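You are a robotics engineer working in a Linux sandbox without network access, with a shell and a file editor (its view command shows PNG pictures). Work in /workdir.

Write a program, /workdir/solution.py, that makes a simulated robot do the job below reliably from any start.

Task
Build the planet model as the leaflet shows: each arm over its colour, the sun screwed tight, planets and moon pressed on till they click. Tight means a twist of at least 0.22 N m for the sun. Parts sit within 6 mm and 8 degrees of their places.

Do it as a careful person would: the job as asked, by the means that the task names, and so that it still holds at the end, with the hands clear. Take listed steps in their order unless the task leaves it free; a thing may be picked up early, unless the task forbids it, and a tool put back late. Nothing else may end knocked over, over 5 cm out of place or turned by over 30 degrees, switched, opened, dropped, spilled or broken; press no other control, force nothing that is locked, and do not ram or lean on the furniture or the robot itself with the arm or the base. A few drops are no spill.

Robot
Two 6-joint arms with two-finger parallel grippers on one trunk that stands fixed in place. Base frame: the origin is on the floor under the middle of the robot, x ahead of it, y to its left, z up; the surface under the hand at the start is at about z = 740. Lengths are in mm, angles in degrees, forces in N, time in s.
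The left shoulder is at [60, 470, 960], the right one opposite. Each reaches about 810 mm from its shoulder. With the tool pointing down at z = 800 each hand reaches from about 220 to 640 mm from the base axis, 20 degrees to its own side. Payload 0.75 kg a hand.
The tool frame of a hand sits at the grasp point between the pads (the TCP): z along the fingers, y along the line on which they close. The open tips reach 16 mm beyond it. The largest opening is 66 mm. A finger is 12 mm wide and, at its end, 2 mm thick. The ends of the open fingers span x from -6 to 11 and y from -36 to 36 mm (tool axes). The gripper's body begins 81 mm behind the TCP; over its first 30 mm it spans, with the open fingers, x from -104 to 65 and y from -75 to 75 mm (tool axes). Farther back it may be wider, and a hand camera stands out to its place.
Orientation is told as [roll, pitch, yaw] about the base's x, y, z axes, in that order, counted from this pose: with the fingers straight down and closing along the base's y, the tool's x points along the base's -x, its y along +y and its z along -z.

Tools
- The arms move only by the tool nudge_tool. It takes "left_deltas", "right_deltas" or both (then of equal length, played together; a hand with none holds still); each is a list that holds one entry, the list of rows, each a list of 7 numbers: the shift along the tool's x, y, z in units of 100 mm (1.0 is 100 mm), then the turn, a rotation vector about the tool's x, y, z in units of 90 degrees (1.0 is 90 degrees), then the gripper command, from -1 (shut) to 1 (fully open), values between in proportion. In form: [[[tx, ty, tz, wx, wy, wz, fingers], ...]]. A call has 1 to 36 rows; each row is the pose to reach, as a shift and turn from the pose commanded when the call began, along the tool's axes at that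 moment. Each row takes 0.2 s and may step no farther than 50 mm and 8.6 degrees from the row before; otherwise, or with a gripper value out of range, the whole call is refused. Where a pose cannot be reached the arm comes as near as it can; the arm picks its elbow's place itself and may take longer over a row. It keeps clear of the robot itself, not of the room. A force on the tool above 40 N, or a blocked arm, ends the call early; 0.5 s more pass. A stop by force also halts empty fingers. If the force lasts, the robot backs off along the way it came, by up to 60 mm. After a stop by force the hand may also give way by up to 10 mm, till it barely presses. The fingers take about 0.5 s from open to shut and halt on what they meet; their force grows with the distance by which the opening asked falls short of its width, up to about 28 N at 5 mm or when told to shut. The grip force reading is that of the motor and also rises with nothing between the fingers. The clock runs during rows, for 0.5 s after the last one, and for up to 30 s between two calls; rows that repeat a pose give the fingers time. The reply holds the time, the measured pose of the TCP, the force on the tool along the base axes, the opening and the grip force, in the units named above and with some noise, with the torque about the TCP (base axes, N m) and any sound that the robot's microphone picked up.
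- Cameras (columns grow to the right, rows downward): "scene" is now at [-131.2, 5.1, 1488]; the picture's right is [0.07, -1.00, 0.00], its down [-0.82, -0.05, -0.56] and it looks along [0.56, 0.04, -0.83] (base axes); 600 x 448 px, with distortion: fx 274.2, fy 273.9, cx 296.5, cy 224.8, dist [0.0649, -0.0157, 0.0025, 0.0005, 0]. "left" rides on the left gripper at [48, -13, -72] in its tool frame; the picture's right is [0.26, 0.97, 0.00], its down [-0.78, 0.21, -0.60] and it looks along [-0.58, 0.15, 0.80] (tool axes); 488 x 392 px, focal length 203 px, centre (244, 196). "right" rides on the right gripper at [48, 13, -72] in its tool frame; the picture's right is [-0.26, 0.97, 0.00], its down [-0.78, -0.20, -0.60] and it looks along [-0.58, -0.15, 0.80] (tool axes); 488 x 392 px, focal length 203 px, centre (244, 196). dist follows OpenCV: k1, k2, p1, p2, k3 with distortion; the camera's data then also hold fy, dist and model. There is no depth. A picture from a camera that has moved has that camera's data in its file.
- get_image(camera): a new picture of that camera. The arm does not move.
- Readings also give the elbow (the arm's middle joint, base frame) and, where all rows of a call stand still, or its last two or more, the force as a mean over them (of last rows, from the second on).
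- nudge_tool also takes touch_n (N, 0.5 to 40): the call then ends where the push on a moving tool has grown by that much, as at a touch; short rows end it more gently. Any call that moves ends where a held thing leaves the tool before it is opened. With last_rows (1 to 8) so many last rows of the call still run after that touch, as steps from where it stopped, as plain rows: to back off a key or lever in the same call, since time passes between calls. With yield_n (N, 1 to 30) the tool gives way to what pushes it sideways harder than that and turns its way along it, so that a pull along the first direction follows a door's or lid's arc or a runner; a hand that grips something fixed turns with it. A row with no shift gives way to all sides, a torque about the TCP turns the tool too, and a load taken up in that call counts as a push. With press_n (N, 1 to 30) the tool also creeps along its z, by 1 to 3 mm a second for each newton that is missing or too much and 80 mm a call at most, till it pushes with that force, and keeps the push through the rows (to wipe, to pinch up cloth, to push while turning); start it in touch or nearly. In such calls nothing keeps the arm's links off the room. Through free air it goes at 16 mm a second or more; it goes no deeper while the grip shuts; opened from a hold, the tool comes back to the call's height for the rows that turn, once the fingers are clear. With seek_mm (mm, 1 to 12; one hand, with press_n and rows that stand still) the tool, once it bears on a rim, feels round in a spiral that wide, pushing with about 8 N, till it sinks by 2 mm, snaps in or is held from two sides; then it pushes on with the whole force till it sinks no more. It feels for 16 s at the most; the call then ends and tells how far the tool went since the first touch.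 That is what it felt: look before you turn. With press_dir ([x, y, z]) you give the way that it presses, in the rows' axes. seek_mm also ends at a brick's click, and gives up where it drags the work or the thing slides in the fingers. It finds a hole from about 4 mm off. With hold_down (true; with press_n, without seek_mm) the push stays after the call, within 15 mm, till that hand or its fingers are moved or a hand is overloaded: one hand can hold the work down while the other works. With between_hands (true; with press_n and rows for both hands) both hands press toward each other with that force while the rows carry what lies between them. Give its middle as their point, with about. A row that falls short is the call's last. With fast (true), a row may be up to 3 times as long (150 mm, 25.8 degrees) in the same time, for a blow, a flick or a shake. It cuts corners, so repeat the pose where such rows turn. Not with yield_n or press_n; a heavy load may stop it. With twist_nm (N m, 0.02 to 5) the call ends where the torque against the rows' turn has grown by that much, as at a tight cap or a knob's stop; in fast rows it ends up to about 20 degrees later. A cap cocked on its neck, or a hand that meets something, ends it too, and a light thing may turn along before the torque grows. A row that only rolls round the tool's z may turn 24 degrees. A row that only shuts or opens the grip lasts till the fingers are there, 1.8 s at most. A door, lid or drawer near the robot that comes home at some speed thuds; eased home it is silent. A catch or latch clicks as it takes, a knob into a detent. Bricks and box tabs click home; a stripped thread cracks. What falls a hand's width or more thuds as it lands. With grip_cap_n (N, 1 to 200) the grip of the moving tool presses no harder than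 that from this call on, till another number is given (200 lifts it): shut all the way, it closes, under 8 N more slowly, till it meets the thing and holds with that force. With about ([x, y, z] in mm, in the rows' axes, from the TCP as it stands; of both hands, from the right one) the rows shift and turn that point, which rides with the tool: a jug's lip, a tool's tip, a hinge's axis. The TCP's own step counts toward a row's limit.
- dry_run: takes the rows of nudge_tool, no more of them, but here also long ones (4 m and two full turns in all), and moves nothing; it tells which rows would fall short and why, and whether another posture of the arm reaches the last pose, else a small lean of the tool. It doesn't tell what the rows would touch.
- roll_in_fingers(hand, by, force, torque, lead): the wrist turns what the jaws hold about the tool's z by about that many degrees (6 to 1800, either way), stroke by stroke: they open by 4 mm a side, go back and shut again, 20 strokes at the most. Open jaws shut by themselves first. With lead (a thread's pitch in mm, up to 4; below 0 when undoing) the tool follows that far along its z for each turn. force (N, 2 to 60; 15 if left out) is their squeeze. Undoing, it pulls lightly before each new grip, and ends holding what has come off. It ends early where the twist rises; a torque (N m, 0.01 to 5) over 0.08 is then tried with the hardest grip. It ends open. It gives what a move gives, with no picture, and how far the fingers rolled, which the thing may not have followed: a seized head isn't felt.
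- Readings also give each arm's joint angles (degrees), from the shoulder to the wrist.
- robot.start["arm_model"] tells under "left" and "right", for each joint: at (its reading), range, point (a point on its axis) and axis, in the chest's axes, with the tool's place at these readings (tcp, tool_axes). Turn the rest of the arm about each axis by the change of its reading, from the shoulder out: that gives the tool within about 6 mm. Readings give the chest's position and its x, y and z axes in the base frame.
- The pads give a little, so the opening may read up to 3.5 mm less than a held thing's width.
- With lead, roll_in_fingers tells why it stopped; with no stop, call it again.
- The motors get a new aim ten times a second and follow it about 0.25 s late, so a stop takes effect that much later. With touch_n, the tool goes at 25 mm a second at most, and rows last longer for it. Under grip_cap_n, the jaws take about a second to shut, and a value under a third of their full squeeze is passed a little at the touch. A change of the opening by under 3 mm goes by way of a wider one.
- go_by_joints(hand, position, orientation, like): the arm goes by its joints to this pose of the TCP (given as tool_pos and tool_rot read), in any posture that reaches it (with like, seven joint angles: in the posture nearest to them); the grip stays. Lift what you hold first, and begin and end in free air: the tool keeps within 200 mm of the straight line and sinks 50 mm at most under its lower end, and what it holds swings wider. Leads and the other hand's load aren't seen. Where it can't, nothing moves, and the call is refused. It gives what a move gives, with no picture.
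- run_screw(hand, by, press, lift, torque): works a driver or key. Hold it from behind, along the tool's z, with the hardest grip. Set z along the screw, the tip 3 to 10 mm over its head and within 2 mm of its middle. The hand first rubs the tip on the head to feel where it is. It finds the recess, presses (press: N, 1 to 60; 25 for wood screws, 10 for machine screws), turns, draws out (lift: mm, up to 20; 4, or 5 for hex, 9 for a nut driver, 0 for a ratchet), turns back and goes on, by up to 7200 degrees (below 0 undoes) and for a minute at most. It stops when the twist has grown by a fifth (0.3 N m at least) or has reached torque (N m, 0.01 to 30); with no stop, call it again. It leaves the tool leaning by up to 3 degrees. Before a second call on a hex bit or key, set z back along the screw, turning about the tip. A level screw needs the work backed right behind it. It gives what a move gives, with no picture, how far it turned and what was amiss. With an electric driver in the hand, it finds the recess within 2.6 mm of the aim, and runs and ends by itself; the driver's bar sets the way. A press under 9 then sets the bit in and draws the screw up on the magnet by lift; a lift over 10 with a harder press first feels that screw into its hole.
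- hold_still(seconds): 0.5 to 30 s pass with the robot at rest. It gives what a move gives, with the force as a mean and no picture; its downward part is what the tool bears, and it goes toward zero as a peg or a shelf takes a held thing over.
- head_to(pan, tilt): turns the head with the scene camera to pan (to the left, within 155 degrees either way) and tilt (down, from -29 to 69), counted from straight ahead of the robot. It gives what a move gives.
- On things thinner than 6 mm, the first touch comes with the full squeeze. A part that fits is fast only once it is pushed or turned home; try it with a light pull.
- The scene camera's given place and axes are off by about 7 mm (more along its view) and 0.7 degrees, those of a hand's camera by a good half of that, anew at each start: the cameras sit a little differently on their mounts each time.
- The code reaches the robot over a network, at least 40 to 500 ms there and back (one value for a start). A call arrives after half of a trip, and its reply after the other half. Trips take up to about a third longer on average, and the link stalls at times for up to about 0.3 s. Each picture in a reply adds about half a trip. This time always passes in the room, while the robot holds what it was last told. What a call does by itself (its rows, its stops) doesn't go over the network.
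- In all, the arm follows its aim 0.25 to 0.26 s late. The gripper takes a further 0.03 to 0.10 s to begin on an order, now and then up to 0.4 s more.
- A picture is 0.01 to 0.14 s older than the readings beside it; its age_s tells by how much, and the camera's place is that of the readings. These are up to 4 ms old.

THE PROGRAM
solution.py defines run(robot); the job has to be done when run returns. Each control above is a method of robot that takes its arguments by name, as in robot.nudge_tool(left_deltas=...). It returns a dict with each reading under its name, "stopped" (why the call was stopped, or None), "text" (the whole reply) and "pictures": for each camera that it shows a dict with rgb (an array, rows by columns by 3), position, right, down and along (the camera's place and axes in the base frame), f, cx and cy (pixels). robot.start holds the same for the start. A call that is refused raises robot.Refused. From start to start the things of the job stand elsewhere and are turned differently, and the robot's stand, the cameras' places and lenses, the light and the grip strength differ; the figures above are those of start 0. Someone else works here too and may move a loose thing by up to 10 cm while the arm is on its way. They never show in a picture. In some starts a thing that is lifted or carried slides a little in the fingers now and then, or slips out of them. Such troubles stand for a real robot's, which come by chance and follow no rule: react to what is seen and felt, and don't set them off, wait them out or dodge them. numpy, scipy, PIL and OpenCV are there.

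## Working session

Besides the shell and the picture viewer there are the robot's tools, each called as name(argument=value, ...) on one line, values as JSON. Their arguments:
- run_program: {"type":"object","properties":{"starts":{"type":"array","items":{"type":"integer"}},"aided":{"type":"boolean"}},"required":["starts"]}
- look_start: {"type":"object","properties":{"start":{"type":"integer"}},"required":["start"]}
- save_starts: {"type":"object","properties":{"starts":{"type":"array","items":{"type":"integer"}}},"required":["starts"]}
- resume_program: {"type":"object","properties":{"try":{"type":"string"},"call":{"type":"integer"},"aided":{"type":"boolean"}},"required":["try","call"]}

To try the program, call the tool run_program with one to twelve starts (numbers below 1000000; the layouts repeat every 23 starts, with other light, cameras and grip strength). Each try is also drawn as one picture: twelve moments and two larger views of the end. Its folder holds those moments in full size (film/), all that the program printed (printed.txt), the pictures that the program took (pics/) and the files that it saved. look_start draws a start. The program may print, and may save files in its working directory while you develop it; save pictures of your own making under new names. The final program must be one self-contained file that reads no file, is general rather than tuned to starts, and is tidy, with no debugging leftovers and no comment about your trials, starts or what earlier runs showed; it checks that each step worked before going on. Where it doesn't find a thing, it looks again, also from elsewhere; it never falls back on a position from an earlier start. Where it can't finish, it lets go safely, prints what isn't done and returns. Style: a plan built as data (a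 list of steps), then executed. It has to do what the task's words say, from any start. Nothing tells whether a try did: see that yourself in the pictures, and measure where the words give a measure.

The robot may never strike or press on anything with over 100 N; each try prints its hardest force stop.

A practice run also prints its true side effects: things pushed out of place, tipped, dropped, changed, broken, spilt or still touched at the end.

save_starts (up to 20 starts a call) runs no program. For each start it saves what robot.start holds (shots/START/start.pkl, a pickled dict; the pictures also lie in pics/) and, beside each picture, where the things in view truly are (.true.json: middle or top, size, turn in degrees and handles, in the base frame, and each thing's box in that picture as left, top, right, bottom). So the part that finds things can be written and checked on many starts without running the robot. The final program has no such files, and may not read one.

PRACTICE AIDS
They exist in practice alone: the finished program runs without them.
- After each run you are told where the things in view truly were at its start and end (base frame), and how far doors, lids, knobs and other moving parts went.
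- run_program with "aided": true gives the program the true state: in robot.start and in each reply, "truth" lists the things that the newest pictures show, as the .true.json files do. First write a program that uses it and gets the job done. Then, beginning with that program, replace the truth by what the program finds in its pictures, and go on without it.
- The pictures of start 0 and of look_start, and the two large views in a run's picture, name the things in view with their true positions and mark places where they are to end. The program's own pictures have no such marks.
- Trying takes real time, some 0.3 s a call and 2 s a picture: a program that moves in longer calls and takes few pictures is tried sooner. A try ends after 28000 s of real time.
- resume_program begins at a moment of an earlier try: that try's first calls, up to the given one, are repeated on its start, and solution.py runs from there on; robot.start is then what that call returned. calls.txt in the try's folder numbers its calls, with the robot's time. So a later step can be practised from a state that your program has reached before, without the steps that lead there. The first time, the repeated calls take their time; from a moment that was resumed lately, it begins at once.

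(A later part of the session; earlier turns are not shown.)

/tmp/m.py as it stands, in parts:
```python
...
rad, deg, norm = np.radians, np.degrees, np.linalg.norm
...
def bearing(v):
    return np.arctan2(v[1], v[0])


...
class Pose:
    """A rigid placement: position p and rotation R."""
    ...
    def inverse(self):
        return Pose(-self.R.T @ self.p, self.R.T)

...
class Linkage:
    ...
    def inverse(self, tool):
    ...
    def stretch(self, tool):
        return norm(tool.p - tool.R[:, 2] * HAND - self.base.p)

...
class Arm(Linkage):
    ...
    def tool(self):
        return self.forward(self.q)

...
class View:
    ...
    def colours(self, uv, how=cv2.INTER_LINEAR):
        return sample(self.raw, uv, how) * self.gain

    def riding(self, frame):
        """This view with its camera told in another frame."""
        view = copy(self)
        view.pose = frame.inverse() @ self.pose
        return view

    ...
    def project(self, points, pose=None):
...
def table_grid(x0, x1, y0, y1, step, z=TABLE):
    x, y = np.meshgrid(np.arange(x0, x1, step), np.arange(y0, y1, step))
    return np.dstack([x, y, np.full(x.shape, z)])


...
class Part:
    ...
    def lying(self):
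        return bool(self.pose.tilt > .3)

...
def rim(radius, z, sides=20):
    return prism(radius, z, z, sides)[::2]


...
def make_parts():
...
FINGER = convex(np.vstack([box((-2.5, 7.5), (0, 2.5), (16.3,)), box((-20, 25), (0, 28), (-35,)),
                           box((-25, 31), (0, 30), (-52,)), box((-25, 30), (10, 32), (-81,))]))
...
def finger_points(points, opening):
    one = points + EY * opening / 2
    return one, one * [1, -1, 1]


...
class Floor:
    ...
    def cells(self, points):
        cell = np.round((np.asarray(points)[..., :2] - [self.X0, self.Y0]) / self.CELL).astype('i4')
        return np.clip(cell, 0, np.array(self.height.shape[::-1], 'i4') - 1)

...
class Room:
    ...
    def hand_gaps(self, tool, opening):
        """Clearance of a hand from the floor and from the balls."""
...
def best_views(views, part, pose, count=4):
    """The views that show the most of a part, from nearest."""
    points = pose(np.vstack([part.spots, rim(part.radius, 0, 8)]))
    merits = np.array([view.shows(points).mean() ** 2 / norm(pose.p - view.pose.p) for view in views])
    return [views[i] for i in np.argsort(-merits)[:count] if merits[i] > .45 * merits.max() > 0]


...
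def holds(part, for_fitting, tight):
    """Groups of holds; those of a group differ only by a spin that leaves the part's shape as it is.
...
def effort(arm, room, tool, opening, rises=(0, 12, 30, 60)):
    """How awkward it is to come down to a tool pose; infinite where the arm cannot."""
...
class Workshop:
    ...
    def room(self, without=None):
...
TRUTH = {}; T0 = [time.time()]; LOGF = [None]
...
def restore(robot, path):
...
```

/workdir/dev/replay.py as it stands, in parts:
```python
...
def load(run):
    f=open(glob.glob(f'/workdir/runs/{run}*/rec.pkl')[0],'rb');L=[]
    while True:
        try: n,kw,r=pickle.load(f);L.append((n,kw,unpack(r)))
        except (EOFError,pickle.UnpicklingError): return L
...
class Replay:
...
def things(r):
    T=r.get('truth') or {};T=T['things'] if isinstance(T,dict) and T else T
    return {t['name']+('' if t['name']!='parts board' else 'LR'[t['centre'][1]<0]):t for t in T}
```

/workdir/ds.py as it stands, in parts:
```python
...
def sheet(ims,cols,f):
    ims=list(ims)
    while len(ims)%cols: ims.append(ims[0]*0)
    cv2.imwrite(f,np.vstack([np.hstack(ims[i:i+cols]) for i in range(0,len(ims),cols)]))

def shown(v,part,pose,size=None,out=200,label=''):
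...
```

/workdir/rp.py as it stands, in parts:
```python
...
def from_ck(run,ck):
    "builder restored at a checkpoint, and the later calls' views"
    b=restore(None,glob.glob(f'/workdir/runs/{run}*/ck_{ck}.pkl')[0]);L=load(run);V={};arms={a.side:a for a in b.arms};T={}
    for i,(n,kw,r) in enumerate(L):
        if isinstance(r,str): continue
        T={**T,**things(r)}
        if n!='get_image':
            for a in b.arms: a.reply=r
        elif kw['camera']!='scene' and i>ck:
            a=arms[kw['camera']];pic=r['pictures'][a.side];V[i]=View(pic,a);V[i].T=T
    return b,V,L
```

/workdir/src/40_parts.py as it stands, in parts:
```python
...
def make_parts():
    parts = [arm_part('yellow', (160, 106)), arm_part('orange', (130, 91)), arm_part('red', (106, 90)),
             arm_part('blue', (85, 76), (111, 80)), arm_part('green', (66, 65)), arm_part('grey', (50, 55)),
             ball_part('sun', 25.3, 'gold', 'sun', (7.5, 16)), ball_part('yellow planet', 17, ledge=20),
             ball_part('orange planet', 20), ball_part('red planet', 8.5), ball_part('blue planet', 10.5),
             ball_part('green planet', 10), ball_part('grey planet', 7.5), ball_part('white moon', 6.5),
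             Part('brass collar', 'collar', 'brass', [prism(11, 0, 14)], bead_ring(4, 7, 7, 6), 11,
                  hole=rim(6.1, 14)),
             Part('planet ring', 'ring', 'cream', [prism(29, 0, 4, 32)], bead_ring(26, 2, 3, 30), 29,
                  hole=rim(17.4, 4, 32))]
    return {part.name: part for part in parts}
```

View /workdir/v/a.png

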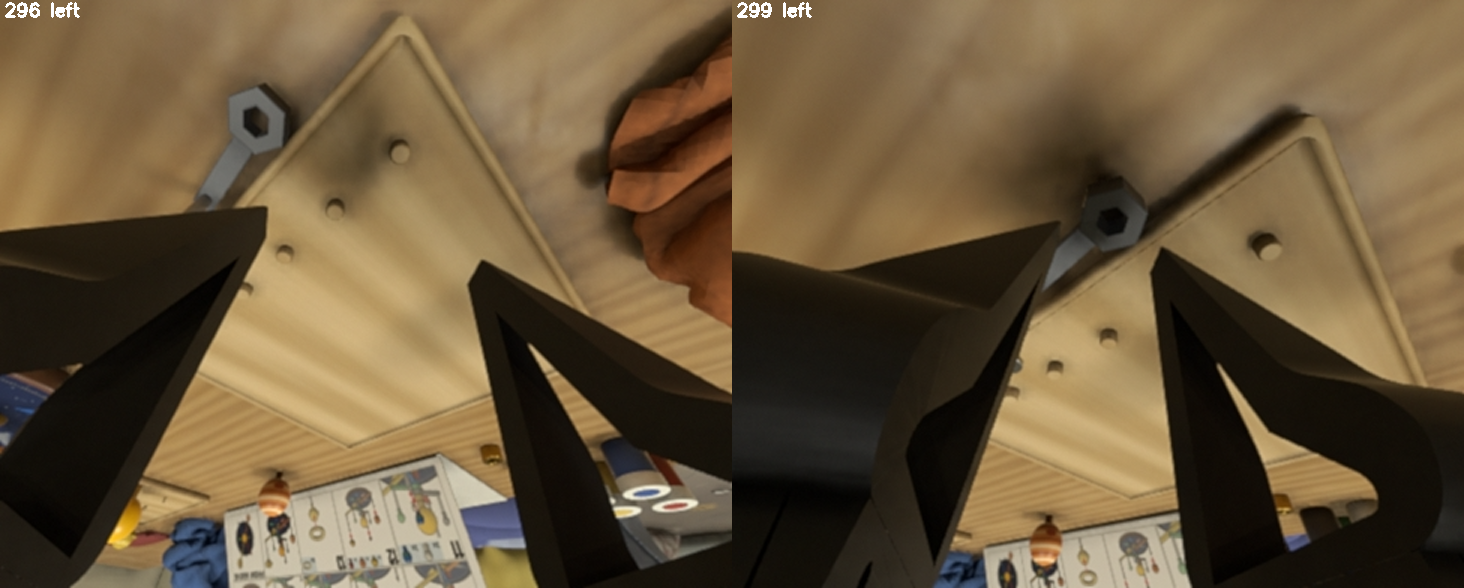

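```bash
cd /workdir; python3 - <<'E'
from rp import *
L=load('031_start86');seen={}
for n,kw,r in L:
    if isinstance(r,str): continue
    for k,t in things(r).items(): seen.setdefault(k,t)
for k,t in seen.items():
    if k not in make_parts(): print(k,{a:b for a,b in t.items() if a not in('name','box')})
b,V,L=from_ck('031_start86',294)
a=b.arms[0];a.reply=L[300][2];print(a.tool.p,a.tool(finger_points(FINGER[1],30)[0]).min(0),b.parts['grey arm'].pose.p)
E
```

```text
star dial {'centre': [456.0, 30.0, 802.0], 'size': [200.0, 200.0, 124.0], 'yaw': 112.0, 'tilt': 0, 'foot_top_z': [740.0, 864.0]}
[387.32 366.95 767.39] [380.73 357.93 750.48] [387.99 371.67 740.93]
```

```bash
cd /workdir; cat > t40.py <<'E'
from rp import *
# rim height from two views of the board's corner
b,V,L=from_ck('031_start86',294)
ims=[]
for z in (746,750,753):
  for i in (296,299):
    g=table_grid(370,430,440,500,.2,z);im=V[i].colours(V[i].project(g),cv2.INTER_CUBIC).clip(0,255).astype('u1')[...,::-1].copy()
    for k in range(0,300,25): im[k,::4]=255;im[::4,k]=255
    cv2.putText(im,f'{i} z{z}',(4,16),0,.5,(255,255,255),1);ims.append(im)
sheet([ims[k] for k in (0,2,4,1,3,5)],3,'v/a.png')
print(b.pegs[:7]); gx=b.ground.grid[b.ground.height>741];print(gx[gx[:,1]>0].min(0),gx[gx[:,1]>0].max(0))
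E
python3 t40.py
```

```text
[[433.27 209.5  748.     4.5 ]
 [433.97 249.49 748.     4.5 ]
 [434.66 289.49 748.     4.5 ]
 [435.36 329.48 748.     4.5 ]
 [436.06 369.47 748.     4.5 ]
 [436.76 409.47 748.     4.5 ]
 [593.73 406.73 748.     4.5 ]]
[400.  177.5 740. ] [640. 440. 740.]
```

View /workdir/v/a.png

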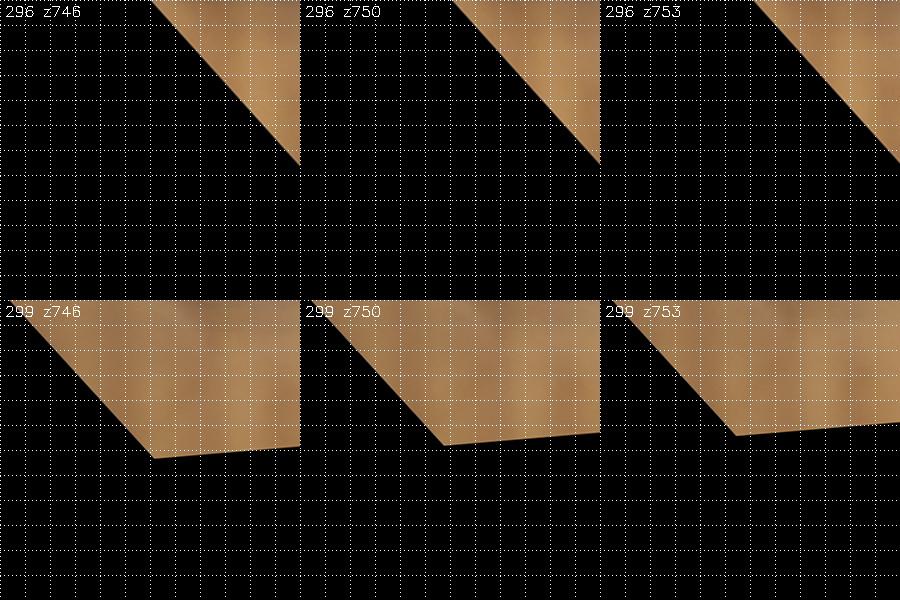

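```bash
cd /workdir; sed -i 's/table_grid(370,430,440,500,.2,z)/table_grid(385,445,395,455,.2,z)/' t40.py; python3 t40.py
```

```text
[[433.27 209.5  748.     4.5 ]
 [433.97 249.49 748.     4.5 ]
 [434.66 289.49 748.     4.5 ]
 [435.36 329.48 748.     4.5 ]
 [436.06 369.47 748.     4.5 ]
 [436.76 409.47 748.     4.5 ]
 [593.73 406.73 748.     4.5 ]]
[400.  177.5 740. ] [640. 440. 740.]
```

View /workdir/v/a.png

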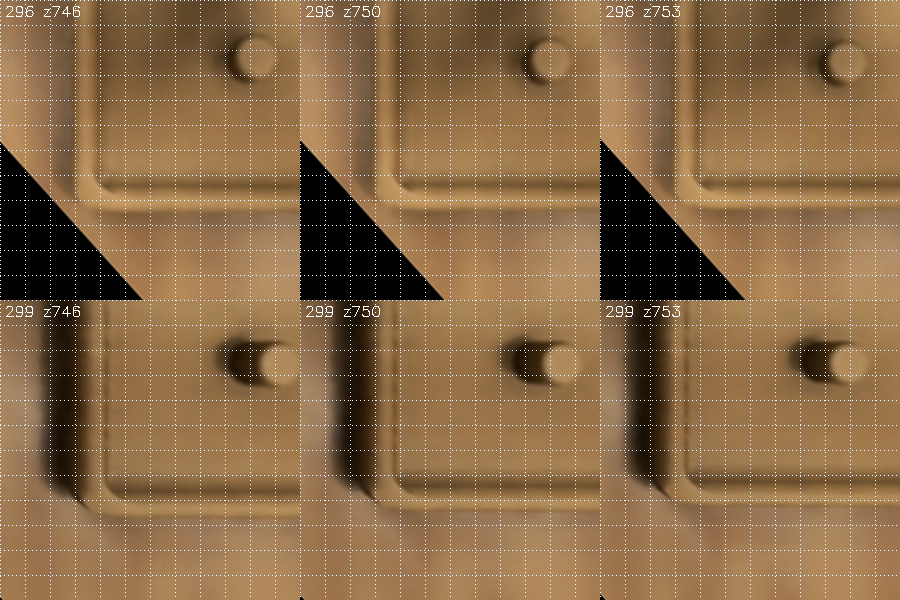

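```bash
cd /workdir; cat > t41.py <<'E'
from rp import *
import sys,collections
for run,name in (('031_start70','green arm'),('031_start72','orange planet')):
    ck=max(int(f.split('_')[-1][:-4]) for f in glob.glob(f'runs/{run}/ck_*'))
    b=restore(None,f'runs/{run}/ck_{ck}.pkl');p=b.parts[name];room=b.room(p);print(run,ck,p.pose.p,deg([p.pose.yaw,p.pose.tilt]),p.pose.R[:,2],'clutter',[b.clutter[tuple(b.ground.cells(p.pose.p+[d,0,0])[::-1])] for d in(-60,-30,0,30,60)])
    for arm in b.arms:
        print(arm.side,norm((p.pose.p-arm.base.p)[:2]))
        for tight in (0,1):
            res=[]
            for g in holds(p,False,tight):
                for h in g:
                    tool=p.pose@h.tool
                    if arm.stretch(tool)<606:
                        q=arm.inverse(tool);res.append((max(deg(q[1])-69.2,0)+max(arm.stretch(tool)-600,0),deg(q).round(),round(arm.stretch(tool)),np.round(room.hand_gaps(tool,h.opening),1),round(deg(np.arccos(-tool.R[2,2]))),effort(arm,room,tool,h.opening)))
            for r in sorted(res,key=lambda r:r[0])[:5]: print('  ',tight,*r)
E
python3 t41.py; ls runs/031_start70 runs/031_start70/film | head -40
```

```text
031_start70 255 [779.38 298.09 739.84] [-87.35   0.  ] [0. 0. 1.] clutter [np.float64(740.0), np.float64(740.0), np.float64(740.0), np.float64(740.0), np.float64(740.0)]
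left 739.3056290882903
   1 1.2082379434352504 [-19.  70.  49.  82.  18. -93.] 573 [-3.5 29.6] 60 inf
   1 1.4355752648153697 [-18.  71.  46.  63.  19. -74.] 578 [ 3.8 36.7] 56 inf
   1 1.450187452359316 [ -19.   71.   51.  101.   19. -111.] 569 [-11.1  27.9] 64 inf
   1 2.091159278593409 [ -19.   71.   53.  115.   22. -126.] 567 [-18.6  16.6] 68 inf
   1 2.294674692006879 [-18.  71.  42.  46.  23. -57.] 584 [ 5.8 38.4] 52 inf
right 1051.7608054215684
031_start72 660 [641.35   4.06 757.61] [-112.44   55.01] [-0.31 -0.76  0.57] clutter [np.float64(740.0), np.float64(740.0), np.float64(740.0), np.float64(740.0), np.float64(740.0)]
left 746.7735647103956
   0 2.6773300408283376 [-43.  72.  43.  55.  16.  -5.] 583 [-8.8 20.3] 57 inf
   0 6.405798334488608 [-46.  76.  43. 102.  26. -55.] 582 [-21.2   0.9] 69 inf
   0 7.545123513881251 [-45.  77.  30.  44.  30.   7.] 598 [-8.8  3.1] 53 inf
   0 9.959411393357016 [-39.  77.  25.   3.  33.  51.] 602 [-5.8 44.8] 45 inf
   0 10.831476621336122 [-48.  80.  31.  77.  34. -31.] 597 [-17.2 -16.8] 65 inf
   1 0.4672532036105821 [-37.  70.  48. -71.   7.  75.] 574 [10.2 57. ] 60 inf
   1 0.4680006411327611 [ -37.   70.   51. -119.    8.  123.] 570 [ 2.8 57. ] 64 inf
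   1 0.8861302444676227 [ -42.   70.   50.  107.   11. -113.] 571 [ 2.8 53.2] 64 inf
   1 0.8981700154984793 [ -37.   70.   53. -143.   13.  147.] 566 [-4.5 57. ] 68 inf
   1 0.8990783625494885 [-42.  70.  48.  74.  11. -79.] 576 [10.2 53.2] 60 inf
right 751.8639721319031
   0 2.857995234872803 [ 38.  72.  48. 125.   5. 116.] 575 [-15.1  25.4] 63 inf
   0 2.8961293166038473 [  39.   72.   44.   13.    6. -119.] 581 [-10.8  20.9] 58 inf
   0 2.929364599736246 [ 38.  72.  48. 117.   5. -57.] 576 [-14.9  30.6] 63 inf
   0 2.9946298541770915 [39. 72. 44. 16.  7. 58.] 581 [-10.8  39.8] 58 inf
   0 3.1313997892566334 [ 41.  72.  45. -67.   8. 142.] 580 [-11.4  14.2] 60 inf
   1 2.1951877063734173 [ 40.  71.  46. -35.   5. 110.] 578 [-7.8 23.6] 59 inf
   1 2.2253186039745003 [  39.   71.   46.   15.    6. -120.] 579 [-7.7 20.9] 58 inf
   1 2.2465219518736603 [ 38.  71.  49. 129.   6. 112.] 573 [-14.2  25.4] 63 inf
   1 2.250690574095472 [ 41.  71.  46. -40.   5. -65.] 578 [-7.8 15.3] 59 inf
   1 2.260238829694387 [  39.   71.   50.  176.    6. -115.] 571 [-14.   23.7] 65 inf
runs/031_start70:
calls.txt
ck_146.pkl
ck_174.pkl
ck_200.pkl
ck_227.pkl
ck_255.pkl
ck_76.pkl
ck_96.pkl
film
film.png
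log.txt
pics
printed.txt
rec.pkl
solution.py

runs/031_start70/film:
00_0s.png
01_20s.png
02_46s.png
03_69s.png
04_103s.png
05_129s.png
06_176s.png
07_229s.png
08_285s.png
09_355s.png
10_442s.png
11_540s.png
```

save_starts(starts=[1013,1036,1059,1082,1105,1128,1151,1174,1015,1038,1061,1084,1107,1130,1153,1176])

```text
shots/1013: start.pkl, pics/000_scene.true.json, pics/000_right.true.json, pics/000_left.true.json
shots/1036: start.pkl, pics/000_scene.true.json, pics/000_right.true.json, pics/000_left.true.json
shots/1059: start.pkl, pics/000_scene.true.json, pics/000_right.true.json, pics/000_left.true.json
shots/1082: start.pkl, pics/000_scene.true.json, pics/000_right.true.json, pics/000_left.true.json
shots/1105: start.pkl, pics/000_scene.true.json, pics/000_right.true.json, pics/000_left.true.json
shots/1128: start.pkl, pics/000_scene.true.json, pics/000_right.true.json, pics/000_left.true.json
shots/1151: start.pkl, pics/000_scene.true.json, pics/000_right.true.json, pics/000_left.true.json
shots/1174: start.pkl, pics/000_scene.true.json, pics/000_right.true.json, pics/000_left.true.json
shots/1015: start.pkl, pics/000_scene.true.json, pics/000_right.true.json, pics/000_left.true.json
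shots/1038: start.pkl, pics/000_scene.true.json, pics/000_right.true.json, pics/000_left.true.json
shots/1061: start.pkl, pics/000_scene.true.json, pics/000_right.true.json, pics/000_left.true.json
shots/1084: start.pkl, pics/000_scene.true.json, pics/000_right.true.json, pics/000_left.true.json
shots/1107: start.pkl, pics/000_scene.true.json, pics/000_right.true.json, pics/000_left.true.json
shots/1130: start.pkl, pics/000_scene.true.json, pics/000_right.true.json, pics/000_left.true.json
shots/1153: start.pkl, pics/000_scene.true.json, pics/000_right.true.json, pics/000_left.true.json
shots/1176: start.pkl, pics/000_scene.true.json, pics/000_right.true.json, pics/000_left.true.json
```

```bash
cd /workdir; python3 - <<'E'
import json,glob,numpy as np
for s in [1013,1036,1059,1082,1105,1128,1151,1174,1015,1038,1061,1084,1107,1130,1153,1176]:
    T={}
    for f in glob.glob(f'shots/{s}/pics/*.true.json'):
        d=json.load(open(f)); d=d if isinstance(d,list) else d.get('things',d)
        for t in d: T[t['name']]=t
    out=[]
    for k,t in T.items():
        if 'centre' not in t: continue
        c=np.array(t['centre'],float)
        if k.endswith(' arm'): y=np.radians(t['yaw']);c[:2]-=(t['size'][0]/2-11)*np.array([np.cos(y),np.sin(y)])
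        r=min(np.hypot(c[0]-60,c[1]-470),np.hypot(c[0]-60,c[1]+470))
        if r>690 and k!='star dial': out.append((k,c.round().tolist(),round(r),t['yaw'],t['tilt']))
    print(s,s%23,out)
E
```

```text
1013 1 [('green arm', [773.0, 297.0, 772.0], 734, -89.0, 0), ('orange planet', [716.0, -146.0, 764.0], 732, -17.0, 0)]
1036 1 [('green arm', [773.0, 297.0, 772.0], 734, -89.0, 0), ('orange planet', [716.0, -146.0, 764.0], 732, -17.0, 0)]
1059 1 [('green arm', [772.0, 297.0, 772.0], 733, -89.0, 0), ('orange planet', [716.0, -146.0, 764.0], 732, -17.0, 0)]
1082 1 [('green arm', [773.0, 297.0, 772.0], 734, -89.0, 0), ('orange planet', [716.0, -146.0, 764.0], 732, -17.0, 0)]
1105 1 [('green arm', [773.0, 297.0, 772.0], 734, -89.0, 0), ('orange planet', [716.0, -146.0, 764.0], 732, -17.0, 0)]
1128 1 [('green arm', [773.0, 297.0, 772.0], 734, -89.0, 0), ('orange planet', [716.0, -146.0, 764.0], 732, -17.0, 0)]
1151 1 [('green arm', [773.0, 297.0, 772.0], 734, -89.0, 0), ('orange planet', [716.0, -146.0, 764.0], 732, -17.0, 0)]
1174 1 [('green arm', [773.0, 297.0, 772.0], 734, -89.0, 0), ('orange planet', [716.0, -146.0, 764.0], 732, -17.0, 0)]
1015 3 [('orange planet', [642.0, 6.0, 758.0], 744, -61.0, 61)]
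1038 3 [('orange planet', [642.0, 5.0, 758.0], 745, -61.0, 61)]
1061 3 [('orange planet', [642.0, 6.0, 758.0], 744, -61.0, 61)]
1084 3 [('orange planet', [642.0, 5.0, 758.0], 745, -61.0, 61)]
1107 3 [('orange planet', [642.0, 6.0, 758.0], 744, -61.0, 61)]
1130 3 [('orange planet', [642.0, 5.0, 758.0], 745, -61.0, 61)]
1153 3 [('orange planet', [642.0, 5.0, 758.0], 745, -61.0, 61)]
1176 3 [('orange planet', [642.0, 5.0, 758.0], 745, -61.0, 61)]
```

```bash
cd /workdir; cat dev/replay.py; cat > t42.py <<'E'
# collects the inputs of fit_held and examine from the recorded runs
from rp import *
import sys
run=sys.argv[1];H=[];X=[]
fh,ex=m.fit_held,m.examine
def slim(v):
    v=copy(v);v.free;a=v.arm;v.arm=None;v.mount=a.mount;return v
def fit_held(part,held,view,doubt):
    r=fh(part,held,view,doubt);H.append(dict(name=part.name,held=held,view=slim(view),doubt=doubt,T=m.TRUTH.get(part.name),r=r,n=W[0].n));return r
def examine(part,guess,views,ground,rise=5.):
    r=ex(part,guess,views,ground,rise)
    if r[1]>.25 and (len(views)<3 or part.foot): X.append(dict(name=part.name,guess=guess,views=[slim(v) for v in best_views(views,part,guess)],rise=rise,T=m.TRUTH.get(part.name),r=r,n=W[0].n,z=ground(guess.p+rim(part.radius/2,0,8))))
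    return r
m.fit_held,m.examine=fit_held,examine
W=[None]
R=Replay(run,None)
class Wr:
    start=R.start;Refused=R.Refused
    @property
    def n(s): return R.n
    def __getattr__(s,n):
        def call(**kw):
            r=getattr(R,n)(**kw);m.TRUTH.update({t['name']:t for t in r.get('truth') or []});return r
        return call
W[0]=Wr()
with contextlib.redirect_stdout(io.StringIO()):
    try: m.run(W[0])
    except (End,Trouble) as e: pass
pickle.dump((H,X),open(f'v/fits_{run}.pkl','wb'));print(run,R.n,len(H),len(X))
E
time (for s in 70 72 79 80; do python3 t42.py 031_start$s; done & for s in 82 86 87 88; do python3 t42.py 031_start$s; done; wait) 2>&1 | tail; ls -la v/fits*
```

```text
import pickle,cv2,numpy as np,glob
def unpack(r):
    if isinstance(r,dict) and r.get('pictures'):
        r['pictures']={k:dict(v,rgb=cv2.imdecode(np.frombuffer(v['rgb'],'u1'),1)) for k,v in r['pictures'].items()}
    return r
def load(run):
    f=open(glob.glob(f'/workdir/runs/{run}*/rec.pkl')[0],'rb');L=[]
    while True:
        try: n,kw,r=pickle.load(f);L.append((n,kw,unpack(r)))
        except (EOFError,pickle.UnpicklingError): return L
class End(BaseException): pass
class Replay:
    class Refused(Exception): pass
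    def __init__(s,run,stop=None):
        s.L=load(run);s.start=s.L[0][2];s.n=0;s.stop=stop or len(s.L)-1;s.last=s.start
    def __getattr__(s,name):
        def call(**kw):
            if s.n>=s.stop: raise End()
            s.n+=1;n,k,r=s.L[s.n]
            if n!=name: print('diverged',s.n,n,name);raise End()
            if isinstance(r,str): raise s.Refused(r)
            s.last=r;return r
        return call
def things(r):
    T=r.get('truth') or {};T=T['things'] if isinstance(T,dict) and T else T
    return {t['name']+('' if t['name']!='parts board' else 'LR'[t['centre'][1]<0]):t for t in T}
031_start70 272 10 24
031_start82 748 46 56
031_start72 549 23 37
031_start86 755 42 54
031_start79 558 26 43
031_start87 678 34 53
031_start80 629 28 44
031_start88 292 12 32
-rw-r--r-- 1 agent agent 27594863 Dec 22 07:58 v/fits_031_start70.pkl
-rw-r--r-- 1 agent agent 47522101 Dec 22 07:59 v/fits_031_start72.pkl
-rw-r--r-- 1 agent agent 52887994 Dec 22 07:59 v/fits_031_start79.pkl
-rw-r--r-- 1 agent agent 61314024 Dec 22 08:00 v/fits_031_start80.pkl
-rw-r--r-- 1 agent agent 80476960 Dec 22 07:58 v/fits_031_start82.pkl
-rw-r--r-- 1 agent agent 75112354 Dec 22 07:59 v/fits_031_start86.pkl
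-rw-r--r-- 1 agent agent 65152437 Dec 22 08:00 v/fits_031_start87.pkl
-rw-r--r-- 1 agent agent 36026899 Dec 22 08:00 v/fits_031_start88.pkl
real	2m16.091s
user	4m15.084s
sys	0m3.834s
```

```bash
cd /workdir; cat > t43.py <<'E'
from rp import *
P=make_parts();S=[]
for f in sorted(glob.glob('v/fits_031*.pkl')):
    H,X=pickle.load(open(f,'rb'))
    S+=[dict(h,run=f[-6:-4]) for h in H if P[h['name']].kind in('planet',)]
# the really tilted ones
for run,ck,name,calls,hp in (('031_start88',510,'green planet',(520,522,524),[1.7,0,7.4]),):
    b,V,L=from_ck(run,ck)
    for c in calls:
        v=V[c];v.free;v.mount=v.arm.mount;v.arm=None
        S.append(dict(name=name,held=Pose(hp,v.tool.R.T),view=v,doubt=.6,T=v.T[name],r=None,n=c,run=run[-2:]))
L=load('031_start80');print([i for i in range(560,600) if L[i][0]=='get_image'])
pickle.dump(S,open('v/heldp.pkl','wb'));print(len(S))
ims=[]
for s in S[::2]:
    v=s['view'].riding(s['view'].tool);p=P[s['name']];c=v.project(s['held'].p);r=int((p.radius+14)*203/norm(s['held'].p-v.pose.p))
    im=cv2.resize(cv2.getRectSubPix(v.raw,(2*r,2*r),(float(c[0]),float(c[1])-r/5)),(150,150),interpolation=cv2.INTER_CUBIC)[...,::-1].copy()
    cv2.putText(im,f"{s['run']} {s['n']} t{s['T']['tilt']}",(2,146),0,.4,(255,255,255),1);ims.append(im)
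sheet(ims,10,'v/a.png')
E
python3 t43.py; grep -n CHECK runs/031_start80/log.txt | tail -2;  grep -n CHECK runs/031_start79/log.txt | tail -2
```

```text
[566, 568, 570, 579, 594, 596, 598]
88
311:1517 CHECKPOINT step 11 call 526
333:1580 CHECKPOINT step 12 call 553
295:1577 CHECKPOINT step 11 call 520
318:1648 CHECKPOINT step 12 call 548
```

View /workdir/v/a.png

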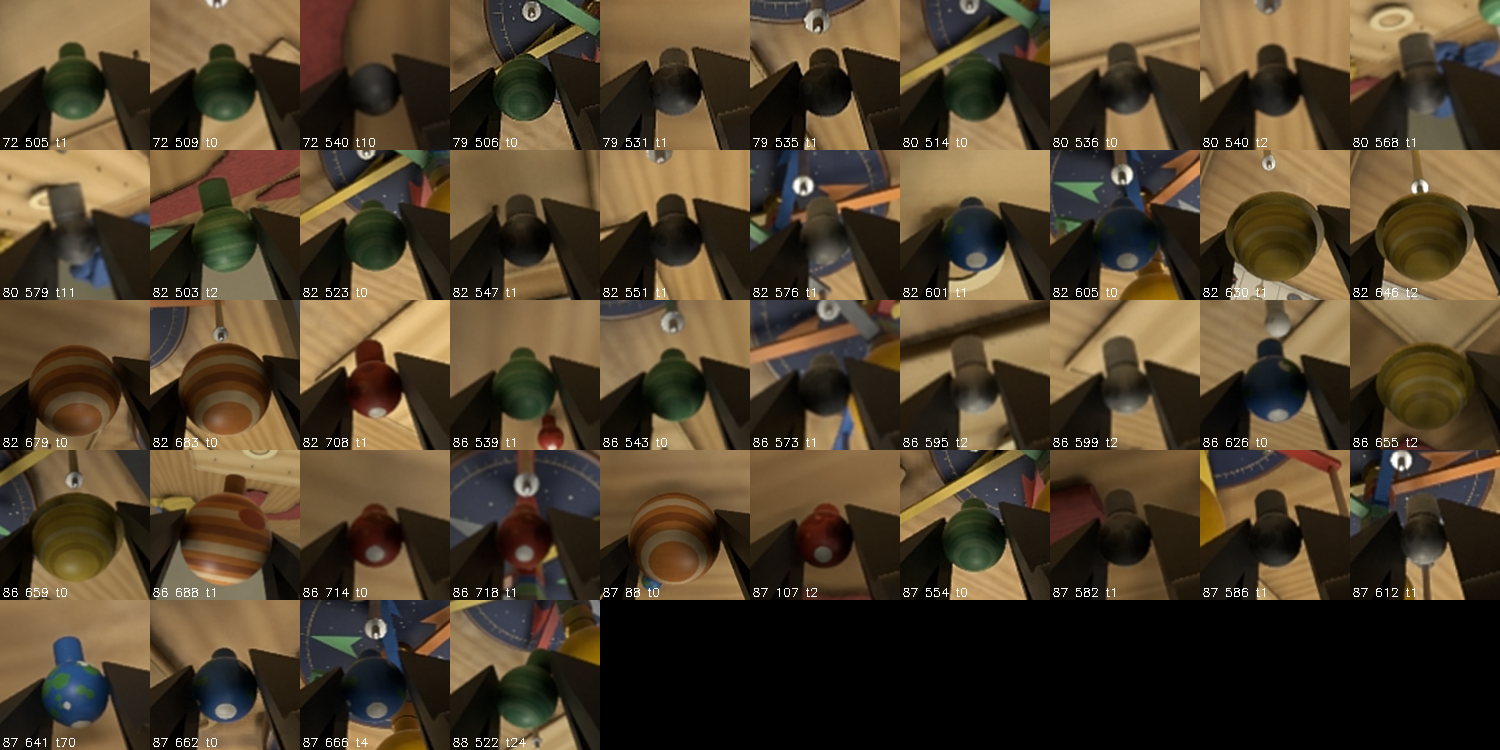

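```bash
cd /workdir; python3 - <<'E'
from rp import *
L=load('031_start79')
for i in list(range(557,583)):
    n,kw,r=L[i]
    if n=='nudge_tool':
        t=[l for l in r['text'].split('\n') if 'reach' in l]
        print(i,len(kw['right_deltas'][0]),r['right_tool_pos'],r['right_tool_rot'],r['right_joint angles'],t[0][:330] if t else '')
L=load('031_start72')
for i in range(672,686):
    n,kw,r=L[i]
    if n=='nudge_tool':
        t=[l for l in r['text'].split('\n') if 'reach' in l]
        print(i,r['right_tool_pos'],r['right_joint angles'],t[0][:230] if t else '')
mx=0
for run in ['031_start%d'%s for s in(70,72,79,80,82,86,87,88)]:
    L=load(run);print(run,max(r[s+'_joint angles'][1] for n,kw,r in L[1:] if n=='nudge_tool' and not isinstance(r,str) for s in('left','right')),end=' ')
    b=restore(None,sorted(glob.glob(f'runs/{run}/ck_*'),key=lambda f:int(f.split('_')[-1][:-4]))[-1]);print([(deg(a.offset).round(1),(a.base.p-a.nominal.base.p).round(1)) for a in b.arms])
E
```

```text
557 6 [491.3, -201.8, 798.7] [-3.0, -32.6, 82.0] [21.9, 34.6, 0.0, 98.7, 48.0, 36.3, -96.3] 
559 23 [406.6, -190.1, 801.2] [-7.8, 41.0, 7.7] [34.5, 60.8, 0.0, 49.4, 10.5, 110.1, 23.8] 
561 4 [425.4, -172.7, 807.5] [-4.1, 43.0, 8.4] [33.6, 70.3, 0.0, 29.6, 15.2, 120.7, 26.5] 
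562 9 [420.6, -176.6, 796.7] [-5.6, 44.6, 7.2] [33.6, 71.0, 0.0, 31.1, 15.0, 120.4, 26.6] right hand out of reach, approached as far as the arm can: row 1 (row 1: joint 2 at its end (1 is at the shoulder); short by 28.0 mm and 6.0 degrees)
563 15 [440.0, -147.2, 872.9] [0.8, 35.2, 6.1] [33.9, 64.1, 0.0, 26.1, 19.0, 120.1, 33.1] 
565 21 [303.1, -525.4, 1057.2] [-5.7, -5.8, -7.8] [-8.3, -24.8, 0.0, 115.3, -5.7, 83.7, 0.1] 
566 3 [311.0, -560.2, 1101.7] [-10.7, -16.5, -6.2] [-13.3, -28.8, 0.0, 111.4, -8.7, 79.9, -5.4] 
567 5 [284.8, -492.1, 1018.1] [-2.4, 6.1, -8.8] [-4.0, -20.5, 0.0, 119.2, -1.9, 87.6, 4.9] 
568 5 [311.8, -559.8, 1103.7] [-11.3, -16.9, -6.4] [-12.6, -28.9, 0.0, 111.3, -9.6, 79.8, -4.3] 
569 5 [284.4, -492.7, 1018.3] [-2.0, 6.1, -8.5] [-4.5, -20.6, 0.0, 119.2, -1.6, 87.6, 4.0] 
570 24 [483.2, -379.6, 952.3] [-66.7, 62.5, 97.7] [30.2, 10.3, 0.0, 138.3, -127.4, 58.1, 0.6] 
571 13 [354.0, -200.8, 815.9] [0.8, 57.7, -139.2] [44.4, 22.0, 0.0, 146.0, -174.7, 45.8, -1.8] right hand out of reach, approached as far as the arm can: row 10 (row 10: joint 4 at its end (1 is at the shoulder); short by 18.0 mm and 5.0 degrees)
572 15 [352.3, -204.5, 908.9] [4.6, 56.6, -135.8] [44.8, -1.4, 0.0, 145.4, -166.1, 21.3, -12.8] 
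574 20 [396.0, -562.5, 1049.3] [-53.8, 7.0, 36.5] [10.3, -16.4, 0.0, 125.5, -58.8, 62.2, -4.4] 
575 12 [306.2, -521.7, 1054.4] [-5.8, -5.7, -7.3] [-7.2, -24.3, 0.0, 115.3, -5.9, 83.3, 0.7] 
576 3 [318.8, -553.5, 1096.8] [-11.2, -16.0, -5.2] [-10.9, -27.6, 0.0, 111.5, -9.8, 79.2, -3.7] 
577 5 [285.9, -489.1, 1014.6] [-2.3, 6.7, -8.2] [-3.3, -19.7, 0.0, 119.2, -1.7, 87.4, 4.9] 
578 5 [316.3, -555.9, 1101.0] [-11.4, -17.0, -5.7] [-11.4, -28.4, 0.0, 111.5, -9.9, 79.1, -3.6] 
579 5 [286.7, -489.9, 1016.7] [-2.4, 6.0, -8.1] [-3.4, -20.1, 0.0, 119.1, -1.9, 87.2, 4.7] 
580 24 [481.8, -377.6, 950.3] [-66.9, 62.8, 97.7] [30.7, 10.8, 0.0, 138.5, -127.5, 58.9, 0.9] 
581 13 [353.7, -201.0, 816.1] [1.2, 58.2, -138.5] [44.3, 22.2, 0.0, 146.3, -175.2, 46.8, -1.9] right hand out of reach, approached as far as the arm can: row 10 (row 10: joint 4 at its end (1 is at the shoulder); short by 18.0 mm and 5.0 degrees)
582 15 [351.6, -204.7, 907.8] [5.1, 57.0, -135.3] [45.0, -1.1, 0.0, 145.8, -166.0, 22.3, -12.9] 
672 [212.8, 36.3, 966.4] [73.6, 57.7, 0.0, 14.5, -1.2, 120.0, -7.6] 
673 [213.7, 36.5, 961.4] [73.6, 58.0, 0.0, 14.9, -1.6, 119.7, -7.6] 
674 [213.6, 36.4, 961.5] [73.6, 58.0, 0.0, 14.9, -1.6, 119.7, -7.6] 
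675 [209.9, 24.1, 968.6] [73.6, 58.8, 0.0, 12.5, -1.7, 124.7, -7.5] 
676 [210.2, 24.6, 970.7] [73.6, 58.8, 0.0, 12.0, -1.7, 124.8, -7.5] right hand out of reach, approached as far as the arm can: row 1 (row 1: joint 5 at its end (1 is at the shoulder); short by 23.0 mm and 3.0 degrees)
677 [210.2, 24.6, 970.7] [73.6, 58.8, 0.0, 12.0, -1.7, 124.8, -7.5] 
678 [210.2, 24.7, 970.7] [73.6, 58.8, 0.0, 11.9, -1.7, 124.9, -7.5] 
679 [208.6, 24.3, 941.3] [73.7, 59.2, 0.0, 17.7, -1.5, 121.9, -7.6] 
680 [207.6, 24.2, 957.9] [73.7, 60.0, 0.0, 12.7, -1.1, 124.9, -7.2] 
681 [300.2, -520.3, 1058.6] [-8.2, -24.6, 0.0, 114.7, -4.6, 85.5, 1.7] 
682 [309.9, -554.6, 1101.1] [-12.2, -28.3, 0.0, 111.0, -8.7, 81.4, -2.7] 
683 [280.3, -486.6, 1020.8] [-3.9, -20.3, 0.0, 118.6, -0.5, 89.7, 6.1] 
684 [311.0, -553.1, 1103.9] [-11.8, -28.6, 0.0, 110.7, -8.7, 81.3, -2.0] 
685 [280.6, -487.4, 1021.1] [-4.1, -20.3, 0.0, 118.5, -0.4, 89.7, 5.6] 
031_start70 65.1 [(array([ 0.3,  0.3,  0.2, -0.6, -1.9,  2.4]), array([ 0.1, -0.9,  1.4])), (array([ 1.6, -0.1, -0.6, -4.4, -1.9,  4.1]), array([-0.1,  0.9,  0.2]))]
031_start72 65.3 [(array([ 1. ,  0.1, -0.1, -2.8,  0.5,  2.2]), array([-0. ,  2.8, -0.7])), (array([-1.3,  0.4,  0.4,  4.3, -0.6, -1.4]), array([ 0. , -2.8,  0.7]))]
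031_start79 71.0 [(array([ 0.4,  0.2, -0. , -2.4, -0.6,  1.2]), array([-0.1,  3.2, -0.2])), (array([-2.4, -0. , -0.2,  6. ,  1.5, -0.9]), array([ 0.1, -3.2,  0.4]))]
031_start80 66.8 [(array([-1.7, -0. ,  0. ,  5. , -0.5, -2.7]), array([-0.1, -2.6, -0.1])), (array([ 0.6,  0.2,  0.2, -2.1, -0.3, -0.5]), array([0.1, 2.6, 1.3]))]
031_start82 64.2 [(array([ 0.6, -0.6, -0.2, -1.2,  1.3, -3.2]), array([ 0.1,  0.5, -0.4])), (array([ 0.4,  0.1,  0.2, -0.4, -0.5, -1.9]), array([-0.1, -0.5,  0.8]))]
031_start86 68.7 [(array([ 0.8, -0.3, -0.1, -3.4,  0. ,  0.6]), array([-0. ,  2.3,  0.3])), (array([-1. ,  0.2, -0. ,  2.5,  0.6, -1.5]), array([ 0. , -2.3,  0. ]))]
031_start87 66.7 [(array([ 0.1,  0.1, -0. , -1. , -0.5, -0.4]), array([ 0.1, -0.4,  0.3])), (array([ 0.7, -0. , -0.2, -2.8,  0.5,  0.7]), array([-0.1,  0.4, -0.4]))]
031_start88 68.2 [(array([ 0.4, -0. ,  0. , -2.5, -0.7, -0.2]), array([-0.1,  2.5, -0.4])), (array([-1.5,  0.5, -0.1,  3.2,  1.5,  0.7]), array([ 0.1, -2.5,  0.7]))]
```

```bash
cd /workdir; cat > t44.py <<'E'
from rp import *
P=make_parts();S=[]
for f in sorted(glob.glob('v/fits_031*.pkl')):
    H,X=pickle.load(open(f,'rb'))
    S+=[dict(x,run=f[-6:-4]) for x in X if P[x['name']].foot and x['T'] and x['T']['tilt']>20 and norm(x['r'][0].p-x['T']['centre'])<20]
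ims=[]
for s in S:
    p=P[s['name']];pose,merit=s['r'];print(s['run'],s['n'],s['name'],len(s['views']),round(merit,2),deg([bearing(pose.R[:,2]),pose.tilt]),pose.p-s['T']['centre'],s['T']['tilt'],[round(norm(v.pose.p-pose.p)) for v in s['views']])
    ims+=[shown(v,p,pose,out=150,label=f"{s['run']} {s['n']} {merit:.2f}") for v in s['views'][:2]]
sheet(ims,10,'v/a.png');pickle.dump(S,open('v/lying.pkl','wb'))
E
python3 t44.py
```

```text
72 73 orange planet 4 0.66 [-112.45   55.01] [-0.65 -0.94 -0.39] 61 [302, 317, 366, 402]
72 73 orange planet 4 0.59 [-95.54  54.98] [-0.9  -0.84 -0.17] 61 [301, 316, 327, 366]
72 73 grey planet 3 0.73 [-101.36   78.98] [-0.14 -2.22 -1.08] 78 [291, 389, 594]
72 528 grey planet 1 0.6 [-97.62  78.91] [-0.36  0.07 -1.36] 78 [146]
72 531 grey planet 2 0.6 [-97.46  78.69] [-0.07 -1.7   0.44] 78 [107, 143]
79 74 orange planet 2 0.7 [ 9.   55.03] [-1.34  1.67  2.14] 82 [230, 497]
79 74 white moon 4 0.54 [-100.07   81.98] [-3.66 -6.35  2.28] 82 [262, 295, 312, 347]
79 550 white moon 1 0.37 [-93.99  81.89] [-2.33 -6.95  2.11] 82 [153]
79 553 white moon 2 0.28 [-98.87  81.77] [-2.67 -4.22  0.71] 82 [118, 155]
80 75 yellow planet 4 0.86 [-72.92  56.13] [-0.   -1.93  3.8 ] 57 [290, 392, 473, 587]
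80 616 white moon 4 0.74 [-131.63   82.01] [-2.37 -1.87  1.22] 82 [240, 245, 291, 303]
82 77 green planet 4 0.87 [99.44 71.97] [ 1.19  4.66 -0.77] 71 [225, 297, 314, 340]
82 77 green planet 4 0.88 [99.56 71.97] [ 1.22  4.74 -0.75] 71 [225, 297, 314, 437]
82 490 green planet 1 0.75 [99.84 72.03] [ 0.82  4.93 -0.71] 71 [160]
82 493 green planet 2 0.86 [100.08  71.97] [0.34 4.98 0.19] 71 [109, 159]
87 76 yellow planet 3 0.82 [-101.72   56.07] [-1.77 -5.98  3.99] 57 [261, 418, 557]
87 76 blue planet 4 0.86 [ 1.52 70.  ] [ 3.01 -3.54  1.38] 70 [265, 271, 326, 333]
87 631 blue planet 1 0.71 [ 1.91 70.1 ] [ 3.69 -2.98  1.2 ] 70 [168]
87 634 blue planet 2 0.82 [ 1.8  70.12] [ 3.57 -3.09  0.93] 70 [119, 168]
```

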